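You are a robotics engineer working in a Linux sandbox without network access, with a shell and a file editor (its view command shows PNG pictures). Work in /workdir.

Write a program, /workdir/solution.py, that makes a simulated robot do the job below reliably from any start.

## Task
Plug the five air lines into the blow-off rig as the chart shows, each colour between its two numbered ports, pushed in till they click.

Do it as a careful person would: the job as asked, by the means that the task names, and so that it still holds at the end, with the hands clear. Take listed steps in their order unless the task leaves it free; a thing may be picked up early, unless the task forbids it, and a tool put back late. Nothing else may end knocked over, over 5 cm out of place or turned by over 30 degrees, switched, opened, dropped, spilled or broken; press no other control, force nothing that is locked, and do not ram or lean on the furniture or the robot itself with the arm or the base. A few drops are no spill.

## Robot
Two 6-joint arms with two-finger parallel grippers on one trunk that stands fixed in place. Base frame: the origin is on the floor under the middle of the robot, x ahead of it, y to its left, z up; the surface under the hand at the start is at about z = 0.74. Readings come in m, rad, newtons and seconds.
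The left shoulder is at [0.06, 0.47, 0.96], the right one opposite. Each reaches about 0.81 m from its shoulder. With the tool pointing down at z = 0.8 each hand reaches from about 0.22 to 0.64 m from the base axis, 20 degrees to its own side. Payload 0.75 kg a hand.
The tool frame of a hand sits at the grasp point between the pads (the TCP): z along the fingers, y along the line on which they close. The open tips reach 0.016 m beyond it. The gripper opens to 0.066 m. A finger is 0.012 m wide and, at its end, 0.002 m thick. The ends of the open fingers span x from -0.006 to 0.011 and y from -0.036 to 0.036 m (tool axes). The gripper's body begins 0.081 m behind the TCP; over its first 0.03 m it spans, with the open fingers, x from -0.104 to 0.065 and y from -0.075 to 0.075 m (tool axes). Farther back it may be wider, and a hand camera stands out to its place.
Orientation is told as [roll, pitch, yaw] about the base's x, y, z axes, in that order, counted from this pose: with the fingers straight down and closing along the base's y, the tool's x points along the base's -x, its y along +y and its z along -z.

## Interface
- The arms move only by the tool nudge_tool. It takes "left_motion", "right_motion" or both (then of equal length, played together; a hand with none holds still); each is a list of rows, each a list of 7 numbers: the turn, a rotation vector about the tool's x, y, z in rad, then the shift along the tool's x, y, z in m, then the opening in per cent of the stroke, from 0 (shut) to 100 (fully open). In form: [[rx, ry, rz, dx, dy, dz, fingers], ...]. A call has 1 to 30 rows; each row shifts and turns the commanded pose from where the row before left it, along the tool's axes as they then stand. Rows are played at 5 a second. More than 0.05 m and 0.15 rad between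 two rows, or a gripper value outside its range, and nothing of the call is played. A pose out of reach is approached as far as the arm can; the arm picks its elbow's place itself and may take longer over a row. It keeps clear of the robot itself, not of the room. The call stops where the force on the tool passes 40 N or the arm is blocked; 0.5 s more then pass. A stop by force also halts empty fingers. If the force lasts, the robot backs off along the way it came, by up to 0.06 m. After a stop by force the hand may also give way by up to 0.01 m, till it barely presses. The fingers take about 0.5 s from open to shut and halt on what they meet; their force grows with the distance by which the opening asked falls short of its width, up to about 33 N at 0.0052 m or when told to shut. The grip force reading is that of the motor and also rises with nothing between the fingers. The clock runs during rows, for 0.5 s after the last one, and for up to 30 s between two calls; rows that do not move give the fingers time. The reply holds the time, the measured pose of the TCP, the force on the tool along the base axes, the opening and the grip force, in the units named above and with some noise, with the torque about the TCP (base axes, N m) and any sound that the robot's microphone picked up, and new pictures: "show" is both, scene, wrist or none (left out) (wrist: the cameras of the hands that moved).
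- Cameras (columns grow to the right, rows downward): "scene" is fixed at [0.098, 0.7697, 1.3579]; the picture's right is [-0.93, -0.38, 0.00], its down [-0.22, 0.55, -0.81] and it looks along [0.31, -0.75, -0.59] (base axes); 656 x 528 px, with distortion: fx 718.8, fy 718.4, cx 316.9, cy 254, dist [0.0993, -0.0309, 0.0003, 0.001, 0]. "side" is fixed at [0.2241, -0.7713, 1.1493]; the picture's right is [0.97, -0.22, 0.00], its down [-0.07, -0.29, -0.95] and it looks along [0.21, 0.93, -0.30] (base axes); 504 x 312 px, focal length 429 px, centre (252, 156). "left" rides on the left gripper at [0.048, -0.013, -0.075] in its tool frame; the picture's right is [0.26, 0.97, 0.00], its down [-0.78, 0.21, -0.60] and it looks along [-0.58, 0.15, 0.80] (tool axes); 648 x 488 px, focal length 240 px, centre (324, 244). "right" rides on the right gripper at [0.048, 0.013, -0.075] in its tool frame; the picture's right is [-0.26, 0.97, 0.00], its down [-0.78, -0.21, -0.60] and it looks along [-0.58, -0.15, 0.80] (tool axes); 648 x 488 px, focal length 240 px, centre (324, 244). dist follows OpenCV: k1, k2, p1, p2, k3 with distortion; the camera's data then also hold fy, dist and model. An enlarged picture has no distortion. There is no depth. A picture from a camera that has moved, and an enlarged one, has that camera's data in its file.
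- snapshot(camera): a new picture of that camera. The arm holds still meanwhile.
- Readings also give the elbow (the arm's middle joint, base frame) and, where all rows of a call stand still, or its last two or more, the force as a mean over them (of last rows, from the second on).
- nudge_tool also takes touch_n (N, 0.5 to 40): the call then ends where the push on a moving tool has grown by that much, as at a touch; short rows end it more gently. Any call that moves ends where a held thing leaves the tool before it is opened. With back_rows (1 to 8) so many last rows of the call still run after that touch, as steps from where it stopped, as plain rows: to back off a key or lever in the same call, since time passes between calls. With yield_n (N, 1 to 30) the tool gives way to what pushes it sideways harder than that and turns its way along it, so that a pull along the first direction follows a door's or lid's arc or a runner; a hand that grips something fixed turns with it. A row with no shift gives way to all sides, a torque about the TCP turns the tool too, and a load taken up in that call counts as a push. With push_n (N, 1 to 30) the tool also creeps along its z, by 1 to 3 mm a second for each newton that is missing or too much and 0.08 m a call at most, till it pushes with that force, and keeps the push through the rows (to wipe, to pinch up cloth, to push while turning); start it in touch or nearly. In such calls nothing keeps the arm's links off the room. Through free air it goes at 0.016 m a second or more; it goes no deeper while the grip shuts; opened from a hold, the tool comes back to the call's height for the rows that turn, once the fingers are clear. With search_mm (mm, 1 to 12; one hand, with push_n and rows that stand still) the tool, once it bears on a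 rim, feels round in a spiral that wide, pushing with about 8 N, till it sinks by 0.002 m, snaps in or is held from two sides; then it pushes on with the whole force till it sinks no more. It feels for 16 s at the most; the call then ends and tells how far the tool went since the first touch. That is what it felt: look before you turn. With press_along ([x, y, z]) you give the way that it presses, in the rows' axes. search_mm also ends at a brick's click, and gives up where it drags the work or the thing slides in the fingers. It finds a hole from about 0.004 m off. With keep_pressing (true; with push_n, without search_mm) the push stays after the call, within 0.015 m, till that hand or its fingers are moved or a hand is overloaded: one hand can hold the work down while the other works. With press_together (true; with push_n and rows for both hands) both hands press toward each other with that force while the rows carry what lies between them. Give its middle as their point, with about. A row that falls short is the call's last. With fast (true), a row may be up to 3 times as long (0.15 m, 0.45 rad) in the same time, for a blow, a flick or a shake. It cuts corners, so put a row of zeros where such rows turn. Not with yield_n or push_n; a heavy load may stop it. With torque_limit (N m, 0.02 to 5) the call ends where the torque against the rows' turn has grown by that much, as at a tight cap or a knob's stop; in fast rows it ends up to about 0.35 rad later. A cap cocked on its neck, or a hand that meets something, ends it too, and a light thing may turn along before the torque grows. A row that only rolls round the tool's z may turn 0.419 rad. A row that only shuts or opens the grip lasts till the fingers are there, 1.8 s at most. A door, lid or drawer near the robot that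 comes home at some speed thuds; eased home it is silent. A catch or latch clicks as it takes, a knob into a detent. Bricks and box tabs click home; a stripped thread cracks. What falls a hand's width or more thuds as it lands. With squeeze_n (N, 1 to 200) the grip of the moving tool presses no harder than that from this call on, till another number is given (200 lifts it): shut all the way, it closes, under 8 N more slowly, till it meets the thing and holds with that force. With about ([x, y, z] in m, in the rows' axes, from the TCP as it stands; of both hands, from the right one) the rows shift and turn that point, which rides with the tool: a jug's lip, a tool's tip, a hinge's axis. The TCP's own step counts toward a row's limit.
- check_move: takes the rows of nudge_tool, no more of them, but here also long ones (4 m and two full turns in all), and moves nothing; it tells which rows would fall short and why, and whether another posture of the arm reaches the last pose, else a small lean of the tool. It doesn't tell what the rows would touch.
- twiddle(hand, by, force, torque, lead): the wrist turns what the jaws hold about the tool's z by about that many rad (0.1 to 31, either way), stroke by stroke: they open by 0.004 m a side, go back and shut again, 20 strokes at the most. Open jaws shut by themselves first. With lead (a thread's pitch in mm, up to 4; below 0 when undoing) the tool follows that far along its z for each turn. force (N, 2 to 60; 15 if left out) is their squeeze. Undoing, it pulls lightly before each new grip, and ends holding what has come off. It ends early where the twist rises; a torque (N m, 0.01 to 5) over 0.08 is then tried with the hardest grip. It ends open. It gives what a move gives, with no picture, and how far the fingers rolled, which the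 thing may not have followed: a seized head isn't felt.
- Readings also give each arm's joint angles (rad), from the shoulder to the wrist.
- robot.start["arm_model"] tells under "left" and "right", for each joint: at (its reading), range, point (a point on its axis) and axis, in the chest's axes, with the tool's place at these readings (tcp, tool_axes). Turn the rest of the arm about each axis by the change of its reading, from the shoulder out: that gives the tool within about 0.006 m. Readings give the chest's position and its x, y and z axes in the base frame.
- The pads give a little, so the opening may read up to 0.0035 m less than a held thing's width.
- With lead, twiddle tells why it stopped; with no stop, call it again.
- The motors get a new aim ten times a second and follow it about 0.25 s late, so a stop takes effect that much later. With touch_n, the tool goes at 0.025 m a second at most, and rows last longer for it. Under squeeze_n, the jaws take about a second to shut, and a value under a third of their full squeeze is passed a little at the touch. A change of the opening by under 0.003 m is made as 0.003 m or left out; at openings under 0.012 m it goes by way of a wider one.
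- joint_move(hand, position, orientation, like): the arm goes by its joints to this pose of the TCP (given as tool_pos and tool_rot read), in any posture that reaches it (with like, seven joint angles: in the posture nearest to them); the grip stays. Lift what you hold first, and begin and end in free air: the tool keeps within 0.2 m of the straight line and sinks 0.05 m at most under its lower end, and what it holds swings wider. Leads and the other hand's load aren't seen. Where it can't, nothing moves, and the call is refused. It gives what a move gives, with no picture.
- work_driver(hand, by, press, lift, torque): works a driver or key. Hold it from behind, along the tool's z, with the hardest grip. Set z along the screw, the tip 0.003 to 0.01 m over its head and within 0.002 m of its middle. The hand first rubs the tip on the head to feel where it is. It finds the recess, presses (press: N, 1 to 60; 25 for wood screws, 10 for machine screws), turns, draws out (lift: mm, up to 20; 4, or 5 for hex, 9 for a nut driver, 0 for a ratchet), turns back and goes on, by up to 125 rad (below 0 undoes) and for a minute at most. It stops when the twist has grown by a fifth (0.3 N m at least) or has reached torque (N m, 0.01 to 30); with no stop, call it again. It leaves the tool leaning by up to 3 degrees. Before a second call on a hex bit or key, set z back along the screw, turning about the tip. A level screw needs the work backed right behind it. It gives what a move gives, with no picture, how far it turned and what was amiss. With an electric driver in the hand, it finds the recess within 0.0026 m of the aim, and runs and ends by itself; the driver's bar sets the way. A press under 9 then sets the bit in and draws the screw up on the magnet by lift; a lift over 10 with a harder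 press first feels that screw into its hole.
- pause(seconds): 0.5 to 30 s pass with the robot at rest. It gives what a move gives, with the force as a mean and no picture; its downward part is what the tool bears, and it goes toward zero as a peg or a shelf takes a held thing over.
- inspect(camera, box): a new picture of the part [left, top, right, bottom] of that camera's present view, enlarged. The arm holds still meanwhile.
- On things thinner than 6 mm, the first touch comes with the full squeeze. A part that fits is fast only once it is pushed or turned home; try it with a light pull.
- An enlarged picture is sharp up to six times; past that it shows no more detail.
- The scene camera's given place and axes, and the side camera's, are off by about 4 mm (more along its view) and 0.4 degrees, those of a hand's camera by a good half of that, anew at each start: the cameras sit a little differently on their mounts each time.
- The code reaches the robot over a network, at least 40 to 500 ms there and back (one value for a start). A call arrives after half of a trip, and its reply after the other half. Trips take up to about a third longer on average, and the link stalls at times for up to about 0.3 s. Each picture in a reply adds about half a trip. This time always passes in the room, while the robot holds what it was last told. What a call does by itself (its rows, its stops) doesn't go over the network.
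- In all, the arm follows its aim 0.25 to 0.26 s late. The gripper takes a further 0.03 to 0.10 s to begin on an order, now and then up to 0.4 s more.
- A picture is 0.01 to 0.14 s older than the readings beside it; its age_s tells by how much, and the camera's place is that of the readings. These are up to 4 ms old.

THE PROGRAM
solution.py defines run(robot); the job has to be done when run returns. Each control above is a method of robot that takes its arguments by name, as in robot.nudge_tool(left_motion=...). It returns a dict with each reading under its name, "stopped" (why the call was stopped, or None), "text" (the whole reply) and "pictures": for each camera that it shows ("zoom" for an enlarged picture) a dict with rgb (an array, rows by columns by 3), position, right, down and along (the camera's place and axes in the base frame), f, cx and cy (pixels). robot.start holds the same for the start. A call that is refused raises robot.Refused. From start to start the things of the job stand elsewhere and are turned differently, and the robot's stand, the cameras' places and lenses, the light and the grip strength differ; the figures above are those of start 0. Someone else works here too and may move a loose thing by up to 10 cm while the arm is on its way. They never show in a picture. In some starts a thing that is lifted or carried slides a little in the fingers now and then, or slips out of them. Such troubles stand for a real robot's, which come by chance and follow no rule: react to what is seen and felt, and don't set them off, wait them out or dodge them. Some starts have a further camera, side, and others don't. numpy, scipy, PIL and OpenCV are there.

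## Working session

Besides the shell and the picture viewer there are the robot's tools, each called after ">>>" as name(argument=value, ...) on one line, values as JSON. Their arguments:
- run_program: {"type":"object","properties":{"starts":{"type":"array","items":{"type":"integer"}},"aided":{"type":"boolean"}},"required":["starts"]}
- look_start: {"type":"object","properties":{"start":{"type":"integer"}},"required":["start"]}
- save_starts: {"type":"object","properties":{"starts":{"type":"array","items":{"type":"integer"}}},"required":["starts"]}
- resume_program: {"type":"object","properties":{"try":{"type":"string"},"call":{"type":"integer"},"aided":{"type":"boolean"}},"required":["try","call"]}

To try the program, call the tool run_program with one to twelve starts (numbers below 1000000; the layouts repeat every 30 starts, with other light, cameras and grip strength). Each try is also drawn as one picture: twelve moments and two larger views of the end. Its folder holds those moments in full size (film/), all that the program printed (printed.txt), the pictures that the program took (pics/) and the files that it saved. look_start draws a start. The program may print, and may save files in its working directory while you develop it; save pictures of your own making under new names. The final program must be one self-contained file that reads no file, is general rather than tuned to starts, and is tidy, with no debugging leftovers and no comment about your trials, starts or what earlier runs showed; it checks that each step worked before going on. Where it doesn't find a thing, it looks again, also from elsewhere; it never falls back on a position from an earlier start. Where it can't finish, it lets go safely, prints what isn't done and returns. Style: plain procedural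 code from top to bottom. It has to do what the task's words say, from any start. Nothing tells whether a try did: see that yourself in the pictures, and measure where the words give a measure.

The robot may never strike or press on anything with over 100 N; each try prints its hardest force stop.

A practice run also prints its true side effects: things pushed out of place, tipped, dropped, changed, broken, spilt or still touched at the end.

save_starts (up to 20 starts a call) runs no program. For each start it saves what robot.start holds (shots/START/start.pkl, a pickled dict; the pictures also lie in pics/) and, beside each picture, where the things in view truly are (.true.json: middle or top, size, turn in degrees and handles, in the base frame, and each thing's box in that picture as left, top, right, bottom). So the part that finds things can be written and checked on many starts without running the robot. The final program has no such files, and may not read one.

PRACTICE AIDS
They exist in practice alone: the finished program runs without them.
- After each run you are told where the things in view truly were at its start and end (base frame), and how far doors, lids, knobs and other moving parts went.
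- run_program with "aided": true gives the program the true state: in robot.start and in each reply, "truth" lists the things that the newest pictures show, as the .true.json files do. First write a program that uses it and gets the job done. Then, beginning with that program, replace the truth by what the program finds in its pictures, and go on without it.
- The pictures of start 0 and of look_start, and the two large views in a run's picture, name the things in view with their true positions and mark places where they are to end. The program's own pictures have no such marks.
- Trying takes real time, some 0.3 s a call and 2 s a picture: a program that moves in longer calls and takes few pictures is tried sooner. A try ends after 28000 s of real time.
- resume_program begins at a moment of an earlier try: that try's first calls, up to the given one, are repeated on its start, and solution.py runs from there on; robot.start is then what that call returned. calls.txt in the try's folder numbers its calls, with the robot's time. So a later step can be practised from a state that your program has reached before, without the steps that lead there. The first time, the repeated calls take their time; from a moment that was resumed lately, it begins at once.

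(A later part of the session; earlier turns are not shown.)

>>> run_program(starts=[30,32,33,38,41,43,44,46,47,50,52,53], aided=true)

```text
start 30: the program ran to its end; ended at 1041 s after 650 calls; force stops 1, the hardest at 40 N; side effects: none; picture: runs/030_start30/film.png
truly, at the start (base frame, m): green air line middle [0.302, 0.312, 0.743]; green air plug middle [0.425, 0.311, 0.747], turned 78.0 degrees; green air plug middle [0.415, 0.264, 0.747], turned 78.0 degrees; blue air line middle [0.321, 0.208, 0.743]; blue air plug middle [0.444, 0.201, 0.747], turned 76.0 degrees; blue air plug middle [0.432, 0.155, 0.747], turned 76.0 degrees; yellow air line middle [0.342, 0.015, 0.743]; yellow air plug middle [0.428, 0.103, 0.747], turned 129.0 degrees; yellow air plug middle [0.453, 0.063, 0.747], turned 125.0 degrees; red air line middle [0.348, -0.113, 0.743]; red air plug middle [0.429, -0.02, 0.747], turned 124.0 degrees; red air plug middle [0.459, -0.059, 0.747], turned 127.0 degrees; black air line middle [0.305, -0.088, 0.745]; black air plug middle [0.422, -0.127, 0.747], turned 61.0 degrees; black air plug middle [0.398, -0.169, 0.747], turned 59.0 degrees; bored steel block middle [0.342, -0.335, 0.758], turned -87.0 degrees
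truly, at the end (base frame, m): green air line middle [0.441, 0.223, 0.769]; green air plug middle [0.531, 0.29, 0.78], turned 90.0 degrees; green air plug middle [0.531, 0.09, 0.78], turned 90.0 degrees; blue air line middle [0.415, 0.271, 0.76]; blue air plug middle [0.531, 0.33, 0.78], turned 90.0 degrees; blue air plug middle [0.532, 0.23, 0.78], turned 90.0 degrees; yellow air line middle [0.425, 0.041, 0.761]; yellow air plug middle [0.531, 0.15, 0.78], turned 90.0 degrees; yellow air plug middle [0.531, -0.07, 0.78], turned 90.0 degrees; red air line middle [0.423, 0.082, 0.758]; red air plug middle [0.531, 0.19, 0.78], turned 90.0 degrees; red air plug middle [0.531, -0.012, 0.78], turned 90.0 degrees; black air line middle [0.435, -0.08, 0.763]; black air plug middle [0.531, -0.214, 0.78], turned -90.0 degrees; black air plug middle [0.531, 0.05, 0.78], turned -89.0 degrees; bored steel block middle [0.342, -0.335, 0.758], turned -87.0 degrees
Trying again: the plug sits badly in the hand
Trying again: the fingers missed the plug
All ten plugs are home.

start 32: the program ran to its end; ended at 1066 s after 675 calls; force stops 5, the hardest at 40 N; side effects: none; picture: runs/030_start32/film.png
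truly, at the start (base frame, m): green air line middle [0.38, 0.376, 0.743]; green air plug middle [0.491, 0.323, 0.747], turned 53.0 degrees; green air plug middle [0.463, 0.285, 0.747], turned 53.0 degrees; blue air line middle [0.355, 0.171, 0.743]; blue air plug middle [0.467, 0.221, 0.747], turned 103.0 degrees; blue air plug middle [0.478, 0.175, 0.747], turned 103.0 degrees; yellow air line middle [0.384, -0.017, 0.745]; yellow air plug middle [0.465, 0.072, 0.747], turned 129.0 degrees; yellow air plug middle [0.496, 0.035, 0.747], turned 129.0 degrees; red air line middle [0.275, 0.032, 0.743]; red air plug middle [0.396, 0.058, 0.747], turned 91.0 degrees; red air plug middle [0.397, 0.01, 0.747], turned 91.0 degrees; black air line middle [0.383, -0.165, 0.743]; black air plug middle [0.503, -0.138, 0.747], turned 92.0 degrees; black air plug middle [0.505, -0.186, 0.747], turned 92.0 degrees; bored steel block middle [0.342, -0.335, 0.758], turned -87.0 degrees
truly, at the end (base frame, m): green air line middle [0.425, 0.207, 0.762]; green air plug middle [0.531, 0.29, 0.78], turned 90.0 degrees; green air plug middle [0.531, 0.09, 0.78], turned 89.0 degrees; blue air line middle [0.417, 0.263, 0.76]; blue air plug middle [0.531, 0.33, 0.78], turned 90.0 degrees; blue air plug middle [0.531, 0.23, 0.78], turned 90.0 degrees; yellow air line middle [0.424, 0.041, 0.762]; yellow air plug middle [0.531, 0.15, 0.78], turned 90.0 degrees; yellow air plug middle [0.531, -0.07, 0.78], turned 90.0 degrees; red air line middle [0.422, 0.09, 0.76]; red air plug middle [0.531, 0.19, 0.78], turned 90.0 degrees; red air plug middle [0.531, -0.012, 0.78], turned 89.0 degrees; black air line middle [0.434, -0.081, 0.761]; black air plug middle [0.531, 0.05, 0.78],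 turned 90.0 degrees; black air plug middle [0.532, -0.214, 0.78], turned 90.0 degrees; bored steel block middle [0.342, -0.335, 0.758], turned -87.0 degrees
All ten plugs are home.
NOCLICK 7; NOCLICK 7; NOCLICK 7; NOCLICK 7; NOCLICK 7

start 33: the program ran to its end; ended at 942 s after 553 calls; force stops 0; side effects: none; picture: runs/030_start33/film.png
truly, at the start (base frame, m): green air line middle [0.284, 0.213, 0.743]; green air plug middle [0.404, 0.241, 0.747], turned 92.0 degrees; green air plug middle [0.405, 0.193, 0.747], turned 88.0 degrees; blue air line middle [0.329, 0.146, 0.743]; blue air plug middle [0.453, 0.152, 0.747], turned 79.0 degrees; blue air plug middle [0.445, 0.105, 0.747], turned 80.0 degrees; yellow air line middle [0.325, 0.004, 0.743]; yellow air plug middle [0.448, 0.013, 0.747], turned 83.0 degrees; yellow air plug middle [0.442, -0.034, 0.747], turned 83.0 degrees; red air line middle [0.299, -0.087, 0.743]; red air plug middle [0.422, -0.083, 0.747], turned 81.0 degrees; red air plug middle [0.414, -0.13, 0.747], turned 81.0 degrees; black air line middle [0.398, -0.276, 0.743]; black air plug middle [0.478, -0.183, 0.747], turned 128.0 degrees; black air plug middle [0.508, -0.22, 0.747], turned 128.0 degrees; bored steel block middle [0.342, -0.385, 0.758], turned -87.0 degrees
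truly, at the end (base frame, m): green air line middle [0.426, 0.159, 0.763]; green air plug middle [0.531, 0.24, 0.78], turned 90.0 degrees; green air plug middle [0.531, 0.04, 0.78], turned 90.0 degrees; blue air line middle [0.415, 0.216, 0.761]; blue air plug middle [0.531, 0.28, 0.78], turned 90.0 degrees; blue air plug middle [0.531, 0.18, 0.78], turned 91.0 degrees; yellow air line middle [0.429, 0.001, 0.763]; yellow air plug middle [0.531, 0.1, 0.78], turned 90.0 degrees; yellow air plug middle [0.531, -0.12, 0.78], turned 90.0 degrees; red air line middle [0.422, 0.033, 0.761]; red air plug middle [0.531, 0.14, 0.78], turned 90.0 degrees; red air plug middle [0.531, -0.062, 0.78], turned 90.0 degrees; black air line middle [0.434, -0.131, 0.762]; black air plug middle [0.531, 0.0, 0.78], turned 90.0 degrees; black air plug middle [0.532, -0.264, 0.78], turned 90.0 degrees; bored steel block middle [0.342, -0.385, 0.758], turned -87.0 degrees
All ten plugs are home.

start 38: the program ran to its end; ended at 1311 s after 660 calls; force stops 1, the hardest at 40 N; side effects: none; picture: runs/030_start38/film.png
truly, at the start (base frame, m): green air line middle [0.311, 0.236, 0.744]; green air plug middle [0.424, 0.283, 0.747], turned 102.0 degrees; green air plug middle [0.434, 0.237, 0.747], turned 100.0 degrees; blue air line middle [0.35, 0.174, 0.744]; blue air plug middle [0.471, 0.184, 0.747], turned 86.0 degrees; blue air plug middle [0.469, 0.136, 0.747], turned 86.0 degrees; yellow air line middle [0.38, 0.017, 0.743]; yellow air plug middle [0.503, 0.026, 0.747], turned 83.0 degrees; yellow air plug middle [0.497, -0.021, 0.747], turned 83.0 degrees; red air line middle [0.38, -0.087, 0.743]; red air plug middle [0.502, -0.077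, 0.747], turned 84.0 degrees; red air plug middle [0.497, -0.124, 0.747], turned 84.0 degrees; black air line middle [0.382, -0.181, 0.743]; black air plug middle [0.504, -0.196, 0.747], turned 72.0 degrees; black air plug middle [0.489, -0.242, 0.747], turned 72.0 degrees; bored steel block middle [0.342, -0.385, 0.758], turned -87.0 degrees
truly, at the end (base frame, m): green air line middle [0.422, 0.139, 0.76]; green air plug middle [0.531, 0.24, 0.78], turned 90.0 degrees; green air plug middle [0.531, 0.04, 0.78], turned 89.0 degrees; blue air line middle [0.414, 0.236, 0.765]; blue air plug middle [0.531, 0.28, 0.78], turned 90.0 degrees; blue air plug middle [0.531, 0.18, 0.78], turned 92.0 degrees; yellow air line middle [0.43, -0.001, 0.759]; yellow air plug middle [0.531, 0.1, 0.78], turned 90.0 degrees; yellow air plug middle [0.531, -0.12, 0.78], turned 89.0 degrees; red air line middle [0.422, 0.033, 0.761]; red air plug middle [0.531, 0.14, 0.78], turned 90.0 degrees; red air plug middle [0.531, -0.062, 0.78], turned 91.0 degrees; black air line middle [0.434, -0.13, 0.762]; black air plug middle [0.531, 0.0, 0.78], turned 91.0 degrees; black air plug middle [0.532, -0.264, 0.78], turned 90.0 degrees; bored steel block middle [0.342, -0.385, 0.758], turned -87.0 degrees
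All ten plugs are home.
RECAL 0; RECAL 1; RECAL 2

start 41: the program ran to its end; ended at 1341 s after 629 calls; force stops 0; side effects: none; picture: runs/030_start41/film.png
truly, at the start (base frame, m): green air line middle [0.379, 0.18, 0.743]; green air plug middle [0.48, 0.238, 0.747], turned 119.0 degrees; green air plug middle [0.504, 0.197, 0.747], turned 119.0 degrees; blue air line middle [0.319, 0.11, 0.744]; blue air plug middle [0.436, 0.152, 0.747], turned 100.0 degrees; blue air plug middle [0.442, 0.105, 0.747], turned 98.0 degrees; yellow air line middle [0.4, 0.057, 0.752]; yellow air plug middle [0.515, 0.017, 0.747], turned 62.0 degrees; yellow air plug middle [0.491, -0.025, 0.747], turned 51.0 degrees; red air line middle [0.393, -0.145, 0.743]; red air plug middle [0.502, -0.088, 0.747], turned 108.0 degrees; red air plug middle [0.515, -0.134, 0.747], turned 105.0 degrees; black air line middle [0.299, -0.225, 0.743]; black air plug middle [0.422, -0.197, 0.747], turned 95.0 degrees; black air plug middle [0.418, -0.232, 0.747], turned 94.0 degrees; bored steel block middle [0.342, -0.385, 0.758], turned -87.0 degrees
truly, at the end (base frame, m): green air line middle [0.454, 0.11, 0.763]; green air plug middle [0.531, 0.239, 0.78], turned 92.0 degrees; green air plug middle [0.531, 0.04, 0.779], turned 90.0 degrees; blue air line middle [0.441, 0.179, 0.761]; blue air plug middle [0.531, 0.28, 0.78], turned 90.0 degrees; blue air plug middle [0.531, 0.18, 0.78], turned 91.0 degrees; yellow air line middle [0.478, 0.046, 0.772]; yellow air plug middle [0.531, 0.1, 0.78], turned 89.0 degrees; yellow air plug middle [0.531, -0.119, 0.78], turned 88.0 degrees; red air line middle [0.422, 0.039, 0.762]; red air plug middle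 [0.531, 0.14, 0.78], turned 90.0 degrees; red air plug middle [0.531, -0.062, 0.78], turned 90.0 degrees; black air line middle [0.434, -0.13, 0.761]; black air plug middle [0.531, 0.0, 0.78], turned 91.0 degrees; black air plug middle [0.531, -0.264, 0.78], turned 89.0 degrees; bored steel block middle [0.342, -0.385, 0.758], turned -87.0 degrees
All ten plugs are home.

start 43: the program ran to its end; ended at 1062 s after 623 calls; force stops 0; side effects: none; picture: runs/030_start43/film.png
truly, at the start (base frame, m): green air line middle [0.365, 0.233, 0.743]; green air plug middle [0.488, 0.24, 0.747], turned 82.0 degrees; green air plug middle [0.481, 0.192, 0.747], turned 82.0 degrees; blue air line middle [0.381, 0.103, 0.743]; blue air plug middle [0.499, 0.139, 0.747], turned 96.0 degrees; blue air plug middle [0.504, 0.091, 0.747], turned 96.0 degrees; yellow air line middle [0.365, 0.008, 0.743]; yellow air plug middle [0.488, -0.002, 0.747], turned 74.0 degrees; yellow air plug middle [0.474, -0.048, 0.747], turned 74.0 degrees; red air line middle [0.307, -0.182, 0.743]; red air plug middle [0.42, -0.133, 0.747], turned 102.0 degrees; red air plug middle [0.43, -0.18, 0.747], turned 102.0 degrees; black air line middle [0.389, -0.221, 0.743]; black air plug middle [0.511, -0.188, 0.747], turned 86.0 degrees; black air plug middle [0.508, -0.236, 0.747], turned 86.0 degrees; air line chart middle [0.733, -0.015, 0.873], turned -89.0 degrees
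truly, at the end (base frame, m): green air line middle [0.438, 0.108, 0.766]; green air plug middle [0.531, 0.19, 0.78], turned 90.0 degrees; green air plug middle [0.531, -0.01, 0.78], turned 89.0 degrees; blue air line middle [0.418, 0.158, 0.76]; blue air plug middle [0.531, 0.23, 0.78], turned 90.0 degrees; blue air plug middle [0.531, 0.13, 0.78], turned 90.0 degrees; yellow air line middle [0.425, -0.06, 0.762]; yellow air plug middle [0.531, 0.05, 0.78], turned 90.0 degrees; red air line middle [0.423, -0.009, 0.76]; red air plug middle [0.531, 0.09, 0.78], turned 90.0 degrees; red air plug middle [0.531, -0.112, 0.78], turned 90.0 degrees; black air line middle [0.434, -0.183, 0.761]; black air plug middle [0.531, -0.05, 0.78], turned 91.0 degrees; black air plug middle [0.531, -0.314, 0.78], turned 90.0 degrees; bored steel block middle [0.342, -0.435, 0.758], turned -87.0 degrees; bored steel block middle [0.432, -0.445, 0.758], turned -174.0 degrees
All ten plugs are home.
RECAL 0

start 44: the program ran to its end; ended at 909 s after 609 calls; force stops 0; side effects: none; picture: runs/030_start44/film.png
truly, at the start (base frame, m): green air line middle [0.333, 0.305, 0.743]; green air plug middle [0.456, 0.29, 0.747], turned 72.0 degrees; green air plug middle [0.441, 0.244, 0.747], turned 72.0 degrees; blue air line middle [0.36, 0.196, 0.743]; blue air plug middle [0.483, 0.184, 0.747], turned 73.0 degrees; blue air plug middle [0.469, 0.138, 0.747], turned 73.0 degrees; yellow air line middle [0.363, 0.084, 0.743]; yellow air plug middle [0.486, 0.085, 0.747], turned 79.0 degrees; yellow air plug middle [0.477, 0.038, 0.747], turned 79.0 degrees; red air line middle [0.351, -0.125, 0.743]; red air plug middle [0.472, -0.103, 0.747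], turned 89.0 degrees; red air plug middle [0.472, -0.151, 0.747], turned 89.0 degrees; black air line middle [0.319, -0.235, 0.743]; black air plug middle [0.439, -0.207, 0.747], turned 92.0 degrees; black air plug middle [0.441, -0.255, 0.747], turned 92.0 degrees; bored steel block middle [0.342, -0.385, 0.758], turned -87.0 degrees
truly, at the end (base frame, m): green air line middle [0.424, 0.156, 0.767]; green air plug middle [0.531, 0.24, 0.78], turned 90.0 degrees; green air plug middle [0.531, 0.04, 0.78], turned 90.0 degrees; blue air line middle [0.416, 0.212, 0.762]; blue air plug middle [0.531, 0.28, 0.78], turned 91.0 degrees; blue air plug middle [0.531, 0.18, 0.78], turned 90.0 degrees; yellow air line middle [0.43, -0.003, 0.758]; yellow air plug middle [0.531, 0.1, 0.78], turned 90.0 degrees; yellow air plug middle [0.532, -0.12, 0.78], turned 90.0 degrees; red air line middle [0.423, 0.027, 0.763]; red air plug middle [0.531, 0.14, 0.78], turned 91.0 degrees; red air plug middle [0.531, -0.062, 0.78], turned 90.0 degrees; black air line middle [0.433, -0.13, 0.765]; black air plug middle [0.531, 0.0, 0.78], turned 91.0 degrees; black air plug middle [0.531, -0.264, 0.78], turned 90.0 degrees; bored steel block middle [0.342, -0.385, 0.758], turned -87.0 degrees
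All ten plugs are home.

start 46: the program ran to its end; ended at 931 s after 577 calls; force stops 1, the hardest at 40 N; side effects: none; picture: runs/030_start46/film.png
truly, at the start (base frame, m): green air line middle [0.398, 0.242, 0.743]; green air plug middle [0.5, 0.312, 0.747], turned 113.0 degrees; green air plug middle [0.519, 0.268, 0.747], turned 113.0 degrees; blue air line middle [0.28, 0.111, 0.743]; blue air plug middle [0.403, 0.111, 0.747], turned 79.0 degrees; blue air plug middle [0.394, 0.064, 0.747], turned 79.0 degrees; yellow air line middle [0.32, -0.008, 0.743]; yellow air plug middle [0.44, 0.016, 0.747], turned 90.0 degrees; yellow air plug middle [0.44, -0.032, 0.747], turned 90.0 degrees; red air line middle [0.343, -0.128, 0.743]; red air plug middle [0.463, -0.098, 0.747], turned 93.0 degrees; red air plug middle [0.466, -0.146, 0.747], turned 93.0 degrees; black air line middle [0.382, -0.242, 0.743]; black air plug middle [0.505, -0.235, 0.747], turned 82.0 degrees; black air plug middle [0.499, -0.282, 0.747], turned 82.0 degrees; bored steel block middle [0.342, -0.385, 0.758], turned -87.0 degrees
truly, at the end (base frame, m): green air line middle [0.428, 0.161, 0.762]; green air plug middle [0.531, 0.24, 0.78], turned 90.0 degrees; green air plug middle [0.531, 0.04, 0.78], turned 89.0 degrees; blue air line middle [0.415, 0.219, 0.761]; blue air plug middle [0.531, 0.28, 0.78], turned 90.0 degrees; blue air plug middle [0.531, 0.18, 0.78], turned 90.0 degrees; yellow air line middle [0.429, 0.001, 0.762]; yellow air plug middle [0.531, 0.1, 0.78], turned 90.0 degrees; yellow air plug middle [0.531, -0.12, 0.78], turned 90.0 degrees; red air line middle [0.422, 0.034, 0.76]; red air plug middle [0.531, 0.14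, 0.78], turned 90.0 degrees; red air plug middle [0.532, -0.062, 0.78], turned 90.0 degrees; black air line middle [0.434, -0.131, 0.762]; black air plug middle [0.531, 0.0, 0.78], turned 91.0 degrees; black air plug middle [0.532, -0.264, 0.78], turned 90.0 degrees; bored steel block middle [0.342, -0.385, 0.758], turned -87.0 degrees
All ten plugs are home.

start 47: the program ran to its end; ended at 928 s after 642 calls; force stops 1, the hardest at 40 N; side effects: none; picture: runs/030_start47/film.png
truly, at the start (base frame, m): green air line middle [0.38, 0.209, 0.743]; green air plug middle [0.492, 0.261, 0.747], turned 104.0 degrees; green air plug middle [0.503, 0.214, 0.747], turned 104.0 degrees; blue air line middle [0.36, 0.052, 0.743]; blue air plug middle [0.48, 0.078, 0.747], turned 91.0 degrees; blue air plug middle [0.481, 0.03, 0.747], turned 91.0 degrees; yellow air line middle [0.328, -0.088, 0.743]; yellow air plug middle [0.435, -0.027, 0.747], turned 108.0 degrees; yellow air plug middle [0.45, -0.073, 0.747], turned 108.0 degrees; red air line middle [0.335, -0.196, 0.743]; red air plug middle [0.448, -0.145, 0.747], turned 103.0 degrees; red air plug middle [0.459, -0.192, 0.747], turned 103.0 degrees; black air line middle [0.359, -0.294, 0.743]; black air plug middle [0.482, -0.288, 0.747], turned 81.0 degrees; black air plug middle [0.475, -0.335, 0.747], turned 81.0 degrees; bored steel block middle [0.342, -0.435, 0.758], turned -87.0 degrees
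truly, at the end (base frame, m): green air line middle [0.425, 0.106, 0.762]; green air plug middle [0.531, 0.19, 0.78], turned 90.0 degrees; green air plug middle [0.531, -0.01, 0.78], turned 89.0 degrees; blue air line middle [0.417, 0.16, 0.761]; blue air plug middle [0.531, 0.23, 0.78], turned 90.0 degrees; blue air plug middle [0.531, 0.13, 0.78], turned 90.0 degrees; yellow air line middle [0.429, -0.05, 0.761]; yellow air plug middle [0.531, 0.05, 0.78], turned 91.0 degrees; yellow air plug middle [0.531, -0.17, 0.78], turned 90.0 degrees; red air line middle [0.422, -0.017, 0.76]; red air plug middle [0.531, 0.09, 0.78], turned 90.0 degrees; red air plug middle [0.531, -0.112, 0.78], turned 90.0 degrees; black air line middle [0.434, -0.181, 0.762]; black air plug middle [0.531, -0.05, 0.78], turned 90.0 degrees; black air plug middle [0.532, -0.314, 0.78], turned 90.0 degrees; bored steel block middle [0.342, -0.435, 0.758], turned -87.0 degrees
Trying again: the plug did not stay in its port
Trying again: the port is out of reach as the plug sits
All ten plugs are home.

start 50: the program ran to its end; ended at 855 s after 578 calls; force stops 0; side effects: none; picture: runs/030_start50/film.png
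truly, at the start (base frame, m): green air line middle [0.307, 0.206, 0.743]; green air plug middle [0.428, 0.229, 0.747], turned 89.0 degrees; green air plug middle [0.428, 0.181, 0.747], turned 90.0 degrees; blue air line middle [0.339, 0.063, 0.743]; blue air plug middle [0.439, 0.135, 0.747], turned 115.0 degrees; blue air plug middle [0.459, 0.091, 0.747], turned 115.0 degrees; yellow air line middle [0.364, -0.017, 0.743]; yellow air plug middle [0.48, 0.016, 0.747], turned 96.0 degrees; yellow air plug middle [0.487, -0.029, 0.747], turned 88.0 degrees; red air line middle [0.366, -0.067, 0.752]; red air plug middle [0.483, -0.105, 0.747], turned 65.0 degrees; red air plug middle [0.459, -0.147, 0.747], turned 62.0 degrees; black air line middle [0.386, -0.205, 0.743]; black air plug middle [0.509, -0.197, 0.747], turned 83.0 degrees; black air plug middle [0.503, -0.244, 0.747], turned 83.0 degrees; bored steel block middle [0.342, -0.385, 0.758], turned -87.0 degrees
truly, at the end (base frame, m): green air line middle [0.425, 0.156, 0.762]; green air plug middle [0.531, 0.24, 0.78], turned 90.0 degrees; green air plug middle [0.531, 0.04, 0.78], turned 90.0 degrees; blue air line middle [0.417, 0.213, 0.761]; blue air plug middle [0.531, 0.28, 0.78], turned 90.0 degrees; blue air plug middle [0.531, 0.18, 0.78], turned 90.0 degrees; yellow air line middle [0.429, 0.001, 0.763]; yellow air plug middle [0.531, 0.1, 0.78], turned 90.0 degrees; yellow air plug middle [0.531, -0.12, 0.78], turned 90.0 degrees; red air line middle [0.422, 0.033, 0.761]; red air plug middle [0.531, 0.14, 0.78], turned 90.0 degrees; red air plug middle [0.531, -0.062, 0.78], turned 90.0 degrees; black air line middle [0.434, -0.13, 0.762]; black air plug middle [0.531, 0.0, 0.78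], turned 91.0 degrees; black air plug middle [0.532, -0.264, 0.78], turned 90.0 degrees; bored steel block middle [0.342, -0.385, 0.758], turned -87.0 degrees
All ten plugs are home.

start 52: the program ran to its end; ended at 853 s after 551 calls; force stops 1, the hardest at 40 N; side effects: none; picture: runs/030_start52/film.png
truly, at the start (base frame, m): green air line middle [0.355, 0.333, 0.743]; green air plug middle [0.478, 0.339, 0.747], turned 81.0 degrees; green air plug middle [0.471, 0.292, 0.747], turned 81.0 degrees; blue air line middle [0.347, 0.221, 0.743]; blue air plug middle [0.461, 0.174, 0.747], turned 56.0 degrees; blue air plug middle [0.434, 0.134, 0.747], turned 56.0 degrees; yellow air line middle [0.342, 0.04, 0.743]; yellow air plug middle [0.459, 0.078, 0.747], turned 96.0 degrees; yellow air plug middle [0.464, 0.03, 0.747], turned 96.0 degrees; red air line middle [0.334, -0.027, 0.743]; red air plug middle [0.456, -0.005, 0.747], turned 89.0 degrees; red air plug middle [0.455, -0.053, 0.747], turned 89.0 degrees; black air line middle [0.348, -0.244, 0.743]; black air plug middle [0.451, -0.176, 0.747], turned 112.0 degrees; black air plug middle [0.469, -0.221, 0.747], turned 112.0 degrees; bored steel block middle [0.342, -0.335, 0.758], turned -87.0 degrees
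truly, at the end (base frame, m): green air line middle [0.423, 0.199, 0.762]; green air plug middle [0.531, 0.29, 0.78], turned 90.0 degrees; green air plug middle [0.531, 0.09, 0.78], turned 90.0 degrees; blue air line middle [0.433, 0.23, 0.761]; blue air plug middle [0.53, 0.33, 0.779], turned 91.0 degrees; blue air plug middle [0.531, 0.23, 0.78], turned 90.0 degrees; yellow air line middle [0.427, 0.049, 0.761]; yellow air plug middle [0.531, 0.15, 0.78], turned 90.0 degrees; yellow air plug middle [0.531, -0.07, 0.78], turned 90.0 degrees; red air line middle [0.423, 0.077, 0.759]; red air plug middle [0.531, 0.19, 0.78], turned 90.0 degrees; red air plug middle [0.531, -0.012, 0.78], turned 89.0 degrees; black air line middle [0.434, -0.08, 0.763]; black air plug middle [0.531, 0.05, 0.78], turned 91.0 degrees; black air plug middle [0.531, -0.214, 0.78], turned 90.0 degrees; bored steel block middle [0.342, -0.335, 0.758], turned -87.0 degrees
All ten plugs are home.

start 53: the program ran to its end; ended at 1385 s after 678 calls; force stops 1, the hardest at 40 N; side effects: none; picture: runs/030_start53/film.png
truly, at the start (base frame, m): green air line middle [0.308, 0.205, 0.743]; green air plug middle [0.428, 0.233, 0.747], turned 92.0 degrees; green air plug middle [0.429, 0.185, 0.747], turned 92.0 degrees; blue air line middle [0.379, 0.133, 0.743]; blue air plug middle [0.497, 0.168, 0.747], turned 96.0 degrees; blue air plug middle [0.501, 0.121, 0.747], turned 96.0 degrees; yellow air line middle [0.323, -0.025, 0.743]; yellow air plug middle [0.441, 0.021, 0.747], turned 101.0 degrees; yellow air plug middle [0.441, -0.019, 0.747], turned 109.0 degrees; red air line middle [0.378, -0.066, 0.744]; red air plug middle [0.501, -0.067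, 0.747], turned 80.0 degrees; red air plug middle [0.491, -0.114, 0.747], turned 79.0 degrees; black air line middle [0.369, -0.254, 0.743]; black air plug middle [0.476, -0.192, 0.747], turned 109.0 degrees; black air plug middle [0.491, -0.237, 0.747], turned 109.0 degrees; bored steel block middle [0.342, -0.385, 0.758], turned -87.0 degrees
truly, at the end (base frame, m): green air line middle [0.424, 0.149, 0.758]; green air plug middle [0.531, 0.24, 0.78], turned 90.0 degrees; green air plug middle [0.531, 0.04, 0.779], turned 89.0 degrees; blue air line middle [0.419, 0.204, 0.761]; blue air plug middle [0.531, 0.28, 0.78], turned 91.0 degrees; blue air plug middle [0.531, 0.18, 0.78], turned 90.0 degrees; yellow air line middle [0.444, -0.001, 0.774]; yellow air plug middle [0.531, 0.1, 0.78], turned 90.0 degrees; yellow air plug middle [0.531, -0.12, 0.78], turned -91.0 degrees; red air line middle [0.441, 0.017, 0.774]; red air plug middle [0.531, 0.14, 0.78], turned 91.0 degrees; red air plug middle [0.531, -0.062, 0.78], turned 90.0 degrees; black air line middle [0.434, -0.131, 0.762]; black air plug middle [0.531, 0.0, 0.78], turned 91.0 degrees; black air plug middle [0.531, -0.264, 0.78], turned 89.0 degrees; bored steel block middle [0.342, -0.385, 0.758], turned -87.0 degrees
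Trying again: the fingers missed the plug
All ten plugs are home.
NOCLICK 7
```

```bash
cd /workdir && cp -r src src_bak5 && ls && wc -l src/* && cat build.sh
```

```text
base.py
build.sh
cal.pkl
det.pkl
dev.py
ed.py
exp1.py
exp2.py
exp3.py
exp4.py
exp5.py
exp6.py
exp7.py
exp_common.py
expush.py
fingers.pkl
fixed.pkl
flip.py
held.pkl
layouts.pkl
lib.py
mont.py
p1.py
p2.py
p3.py
p4.py
p5.py
p6.py
p7.py
p8.py
par.pkl
pics
plug.py
pushes.py
res.sh
resume.txt
resume_tail.py
rig.py
runs
shots
solution.py
src
src_bak1
src_bak2
src_bak3
src_bak4
src_bak5
start0
summ.py
t1.py
t10.py
t11.py
t12.py
t13.py
t14.py
t15.py
t16.py
t17.py
t18.py
t19.py
t2.py
t20.py
t21.py
t22.py
t23.py
t24.py
t25.py
t26.py
t27.py
t28.py
t29.py
t3.py
t30.py
t31.py
t32.py
t33.py
t34.py
t35.py
t36.py
t37.py
t4.py
t40.py
t41.py
t42.py
t43.py
t44.py
t45.py
t46.py
t47.py
t48.py
t49.py
t5.py
t50.py
t51.py
t52.py
t53.py
t54.py
t55.py
t56.py
t57.py
t58.py
t59.py
t6.py
t60.py
t7.py
t8.py
t9.py
v
views.pkl
  104 src/a_geom.py
  217 src/b_arm.py
   94 src/c_fit.py
  146 src/d_rig.py
   70 src/e_plug.py
  221 src/f_find.py
  265 src/g_reach.py
  350 src/h_hand.py
  106 src/m_main.py
   47 src/trace.py
 1620 total
#!/bin/bash
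# build.sh tail-file : development build with tracing
cd /workdir; cat src/[a-p]_*.py "$@" src/trace.py > solution.py; python3 -c "import solution"
```

```bash
cd /workdir && cat src/m_main.py src/trace.py
```

```text
# ---------------------------------------------------------------- the job

def get_ready(robot, arms):
    """Find the rig with the fixed cameras, if need be again with the hands out of the way. Then learn
    both arms' errors. Tells whether that worked."""
    pictures = {name: picture for name, picture in robot.start["pictures"].items() if name in ("scene", "side")}
    for attempt in range(4):
        rig, score = search_rig(list(pictures.values()))
        say(rig[:3, 3], score)
        trace("base", rig=rig)
        for arm in arms:
            arm["base"] = inverse(rig)
            go_to(robot, arm, lookout(arm))
        if score > (20 if attempt else 40) and all(calibrate(robot, arm, attempt) for arm in arms):
            for arm in arms:
                arm["strains"] = port_strains(arm)
            return True
        say("RECAL", attempt)
        pictures = {name: robot.snapshot(camera=name)["pictures"][name] for name in pictures}
    return False


def make_move(robot, move, plug, done):
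    arm, port, tilt, skew = (move[key] for key in ("arm", "port", "tilt", "skew"))
    if move["kind"] == "tug":
        tug(robot, arm, COLOUR[port], move["hose"], move["spot"], tilt, skew)
        return
    held = pick(robot, arm, COLOUR[port], plug, tilt, skew, done)
    if move["kind"] == "lay":
        lay_down(robot, arm, held, move["spot"])
        return
    feed_in(robot, arm, held, port)
    done.add(port)
    push_home(robot, arm, port, done)


def advance(robot, arms, done, tries):
    """Look over the bench and make the best move. Tells whether there was one."""
    shares, clutter = survey(robot, arms, done)
    move = next_move(arms, shares, done, clutter, tries)
    say("" if move else "TROUBLE no move", {k: mm(p[:2, 3]) + [int(heading(p))] for k, p in shares.items()})
    if move is None:
        return False
    give_way(robot, arms, move["arm"])
    trace_turn(arms, shares, done, clutter, tries, move)
    tries[move["port"]] += 1
    make_move(robot, move, shares[move["port"]], done)
    return True


def check_ports(robot, arms, done):
    """Look at each filled port from above, and push again on any plug that is not plainly home.
    Gives the ports whose plugs are home."""
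    home = set()
    say("== check")
    for group in ({1, 2}, {3, 4, 5}, {6, 7}, {8, 9}, {10}):
        y = np.mean([PORT_Y[port] for port in group])
        arm = min(arms, key=lambda arm: sum(arm["strains"][20, port] for port in group))
        give_way(robot, arms, arm)
        go_to(robot, arm, lookout(arm, arm["side"] * (y - arm["base"][1, 3]), -0.1, 0.11))
        home |= {port for port in sorted(group & done) if looks_home(robot, arm, port)}
        for port in sorted(group & done - home):
            fly(robot, arm, shifted(carrying_pose(pushing_hold(14), in_port(port, -0.028)), 0.04 * Z))
            if push_home(robot, arm, port, done):
                home.add(port)
    return home


def plug_all(robot, arms, done, tries):
    """Fill the ports and check them, starting afresh from a look after each mishap. Gives the ports
    whose plugs are home."""
    home, checks = set(), 0
    for _ in range(70):
        try:
            if len(done) < len(PORT_Y) and sum(tries.values()) < 50 and advance(robot, arms, done, tries):
                continue
            home, checks = check_ports(robot, arms, done), checks + 1
            if len(home) == len(PORT_Y) or checks == 3:
                break
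        except (Trouble, robot.Refused) as trouble:
            say("TROUBLE", TURN[0], trouble)
            print("Trying again:", trouble)
            empty_hand(robot, arms[0])
    return home & done


def run(robot):
    arms = [new_arm(robot.start, hand) for hand in ("left", "right")]
    done, home = set(), set()
    try:
        if not get_ready(robot, arms):
            raise Trouble("the rig was not found")
        home = plug_all(robot, arms, done, dict.fromkeys(PORT_Y, 0))
        for arm in arms:
            go_to(robot, arm, lookout(arm))
    except (Trouble, robot.Refused) as trouble:
        print("Stopped:", trouble)
        for arm in arms:
            empty_hand(robot, arm)
    for port in sorted(set(PORT_Y) - home):
        print("Not done: the %s plug %s port %d" % (
            COLOUR[port], "may not have clicked in" if port in done else "is not in", port))
    if len(home) == len(PORT_Y):
        print("All ten plugs are home.")

import pickle, time
np.set_printoptions(precision=4, suppress=True, linewidth=170)
LOG = []
def trace(tag, arm=None, picture=None, **info):
    if picture is not None:
        picture = {k: v for k, v in picture.items() if k != "rgb"} | {"png": cv2.imencode(".png", picture["rgb"])[1] if not LOG or not any(e["picture"] is not None and e["picture"].get("id") is picture["rgb"] for e in LOG[-8:]) else None, "id": picture["rgb"]}
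    if arm is not None:
        arm = {k: (v.copy() if isinstance(v, np.ndarray) else v) for k, v in arm.items() if k not in ("lens", "reply")} | {"text": arm["reply"]["text"], "time": arm["reply"].get("time")}
        if tag == "send": arm = {k: arm[k] for k in ("hand", "joints", "aim", "text", "time", "grip")}
    LOG.append(dict(tag=tag, arm=arm, picture=picture, **info))
    for e in LOG[-10:-9]:
        if e["picture"]: e["picture"].pop("id", None)
def dump():
    for e in LOG:
        if e["picture"]: e["picture"].pop("id", None)
    pickle.dump(LOG, open("log.pkl", "wb"))
def mm(v): return np.round(np.array(v) * 1000, 1).tolist()
def deg(v): return np.round(np.degrees(v), 1).tolist()
SAID = []
def say(*a): SAID.append(" ".join(map(str, a))); trace("say", text=SAID[-1])
import copy
TRUTH, CALLS = [None], [0]
def show(arm, held, port, tag):
    r, h = arm["reply"], arm["hand"]
    say("  ", tag, mm(tip_offset(arm, held, port)), deg((true_tool(arm) @ held)[1:3, 0]), r.get(h + "_mean force") or r[h + "_wrist_force"], r[h + "_moment"], mm(arm["aim"] - arm["joints"]), (r["stopped"] or "")[:70], [l for l in r["text"].split("\n") if l.startswith("heard")])
class Watch:
    def __init__(self, robot): self.robot = robot; self.start = robot.start; self.Refused = robot.Refused
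    def __getattr__(self, name):
        def call(**k):
            r = getattr(self.robot, name)(**k); CALLS[0] += 1
            if r.get("truth"): TRUTH[0] = [t for t in r["truth"] if t["name"].endswith("plug")]
            if r.get("stopped"): say("  STOP", name, r["stopped"][:150])
            return r
        return call
whole_job = run
def run(robot):
    try: whole_job(Watch(robot))
    finally:
        dump()
        open("say.txt", "w").write("\n".join(SAID))
        print("; ".join(l[:70] for l in SAID if l.startswith(("TROUBLE no", "NOCLICK", "NOENTRY", "RECAL"))))
TURN = [-1]
def trace_turn(arms, shares, done, clutter, tries, move):
    TURN[0] += 1; port = move["port"]; spot = move.get("spot")
    say("==", TURN[0], COLOUR[port], port, move["arm"]["hand"], move["kind"], move["tilt"], move["skew"], mm(shares[port][:3, 3]), int(heading(shares[port])), "to %s" % (mm(spot[:2, 3]) + [int(heading(spot))]) if spot is not None else "", "cost %.1f" % move["cost"], "t", move["arm"]["reply"]["time"], "call", CALLS[0])
    trace("turn", arms=copy.deepcopy([{k: v for k, v in a.items() if k not in ("lens", "reply")} for a in arms]), shares=shares, done=set(done), clutter=clutter, tries=dict(tries), call=CALLS[0], move=dict(move, arm=move["arm"]["hand"]))
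```

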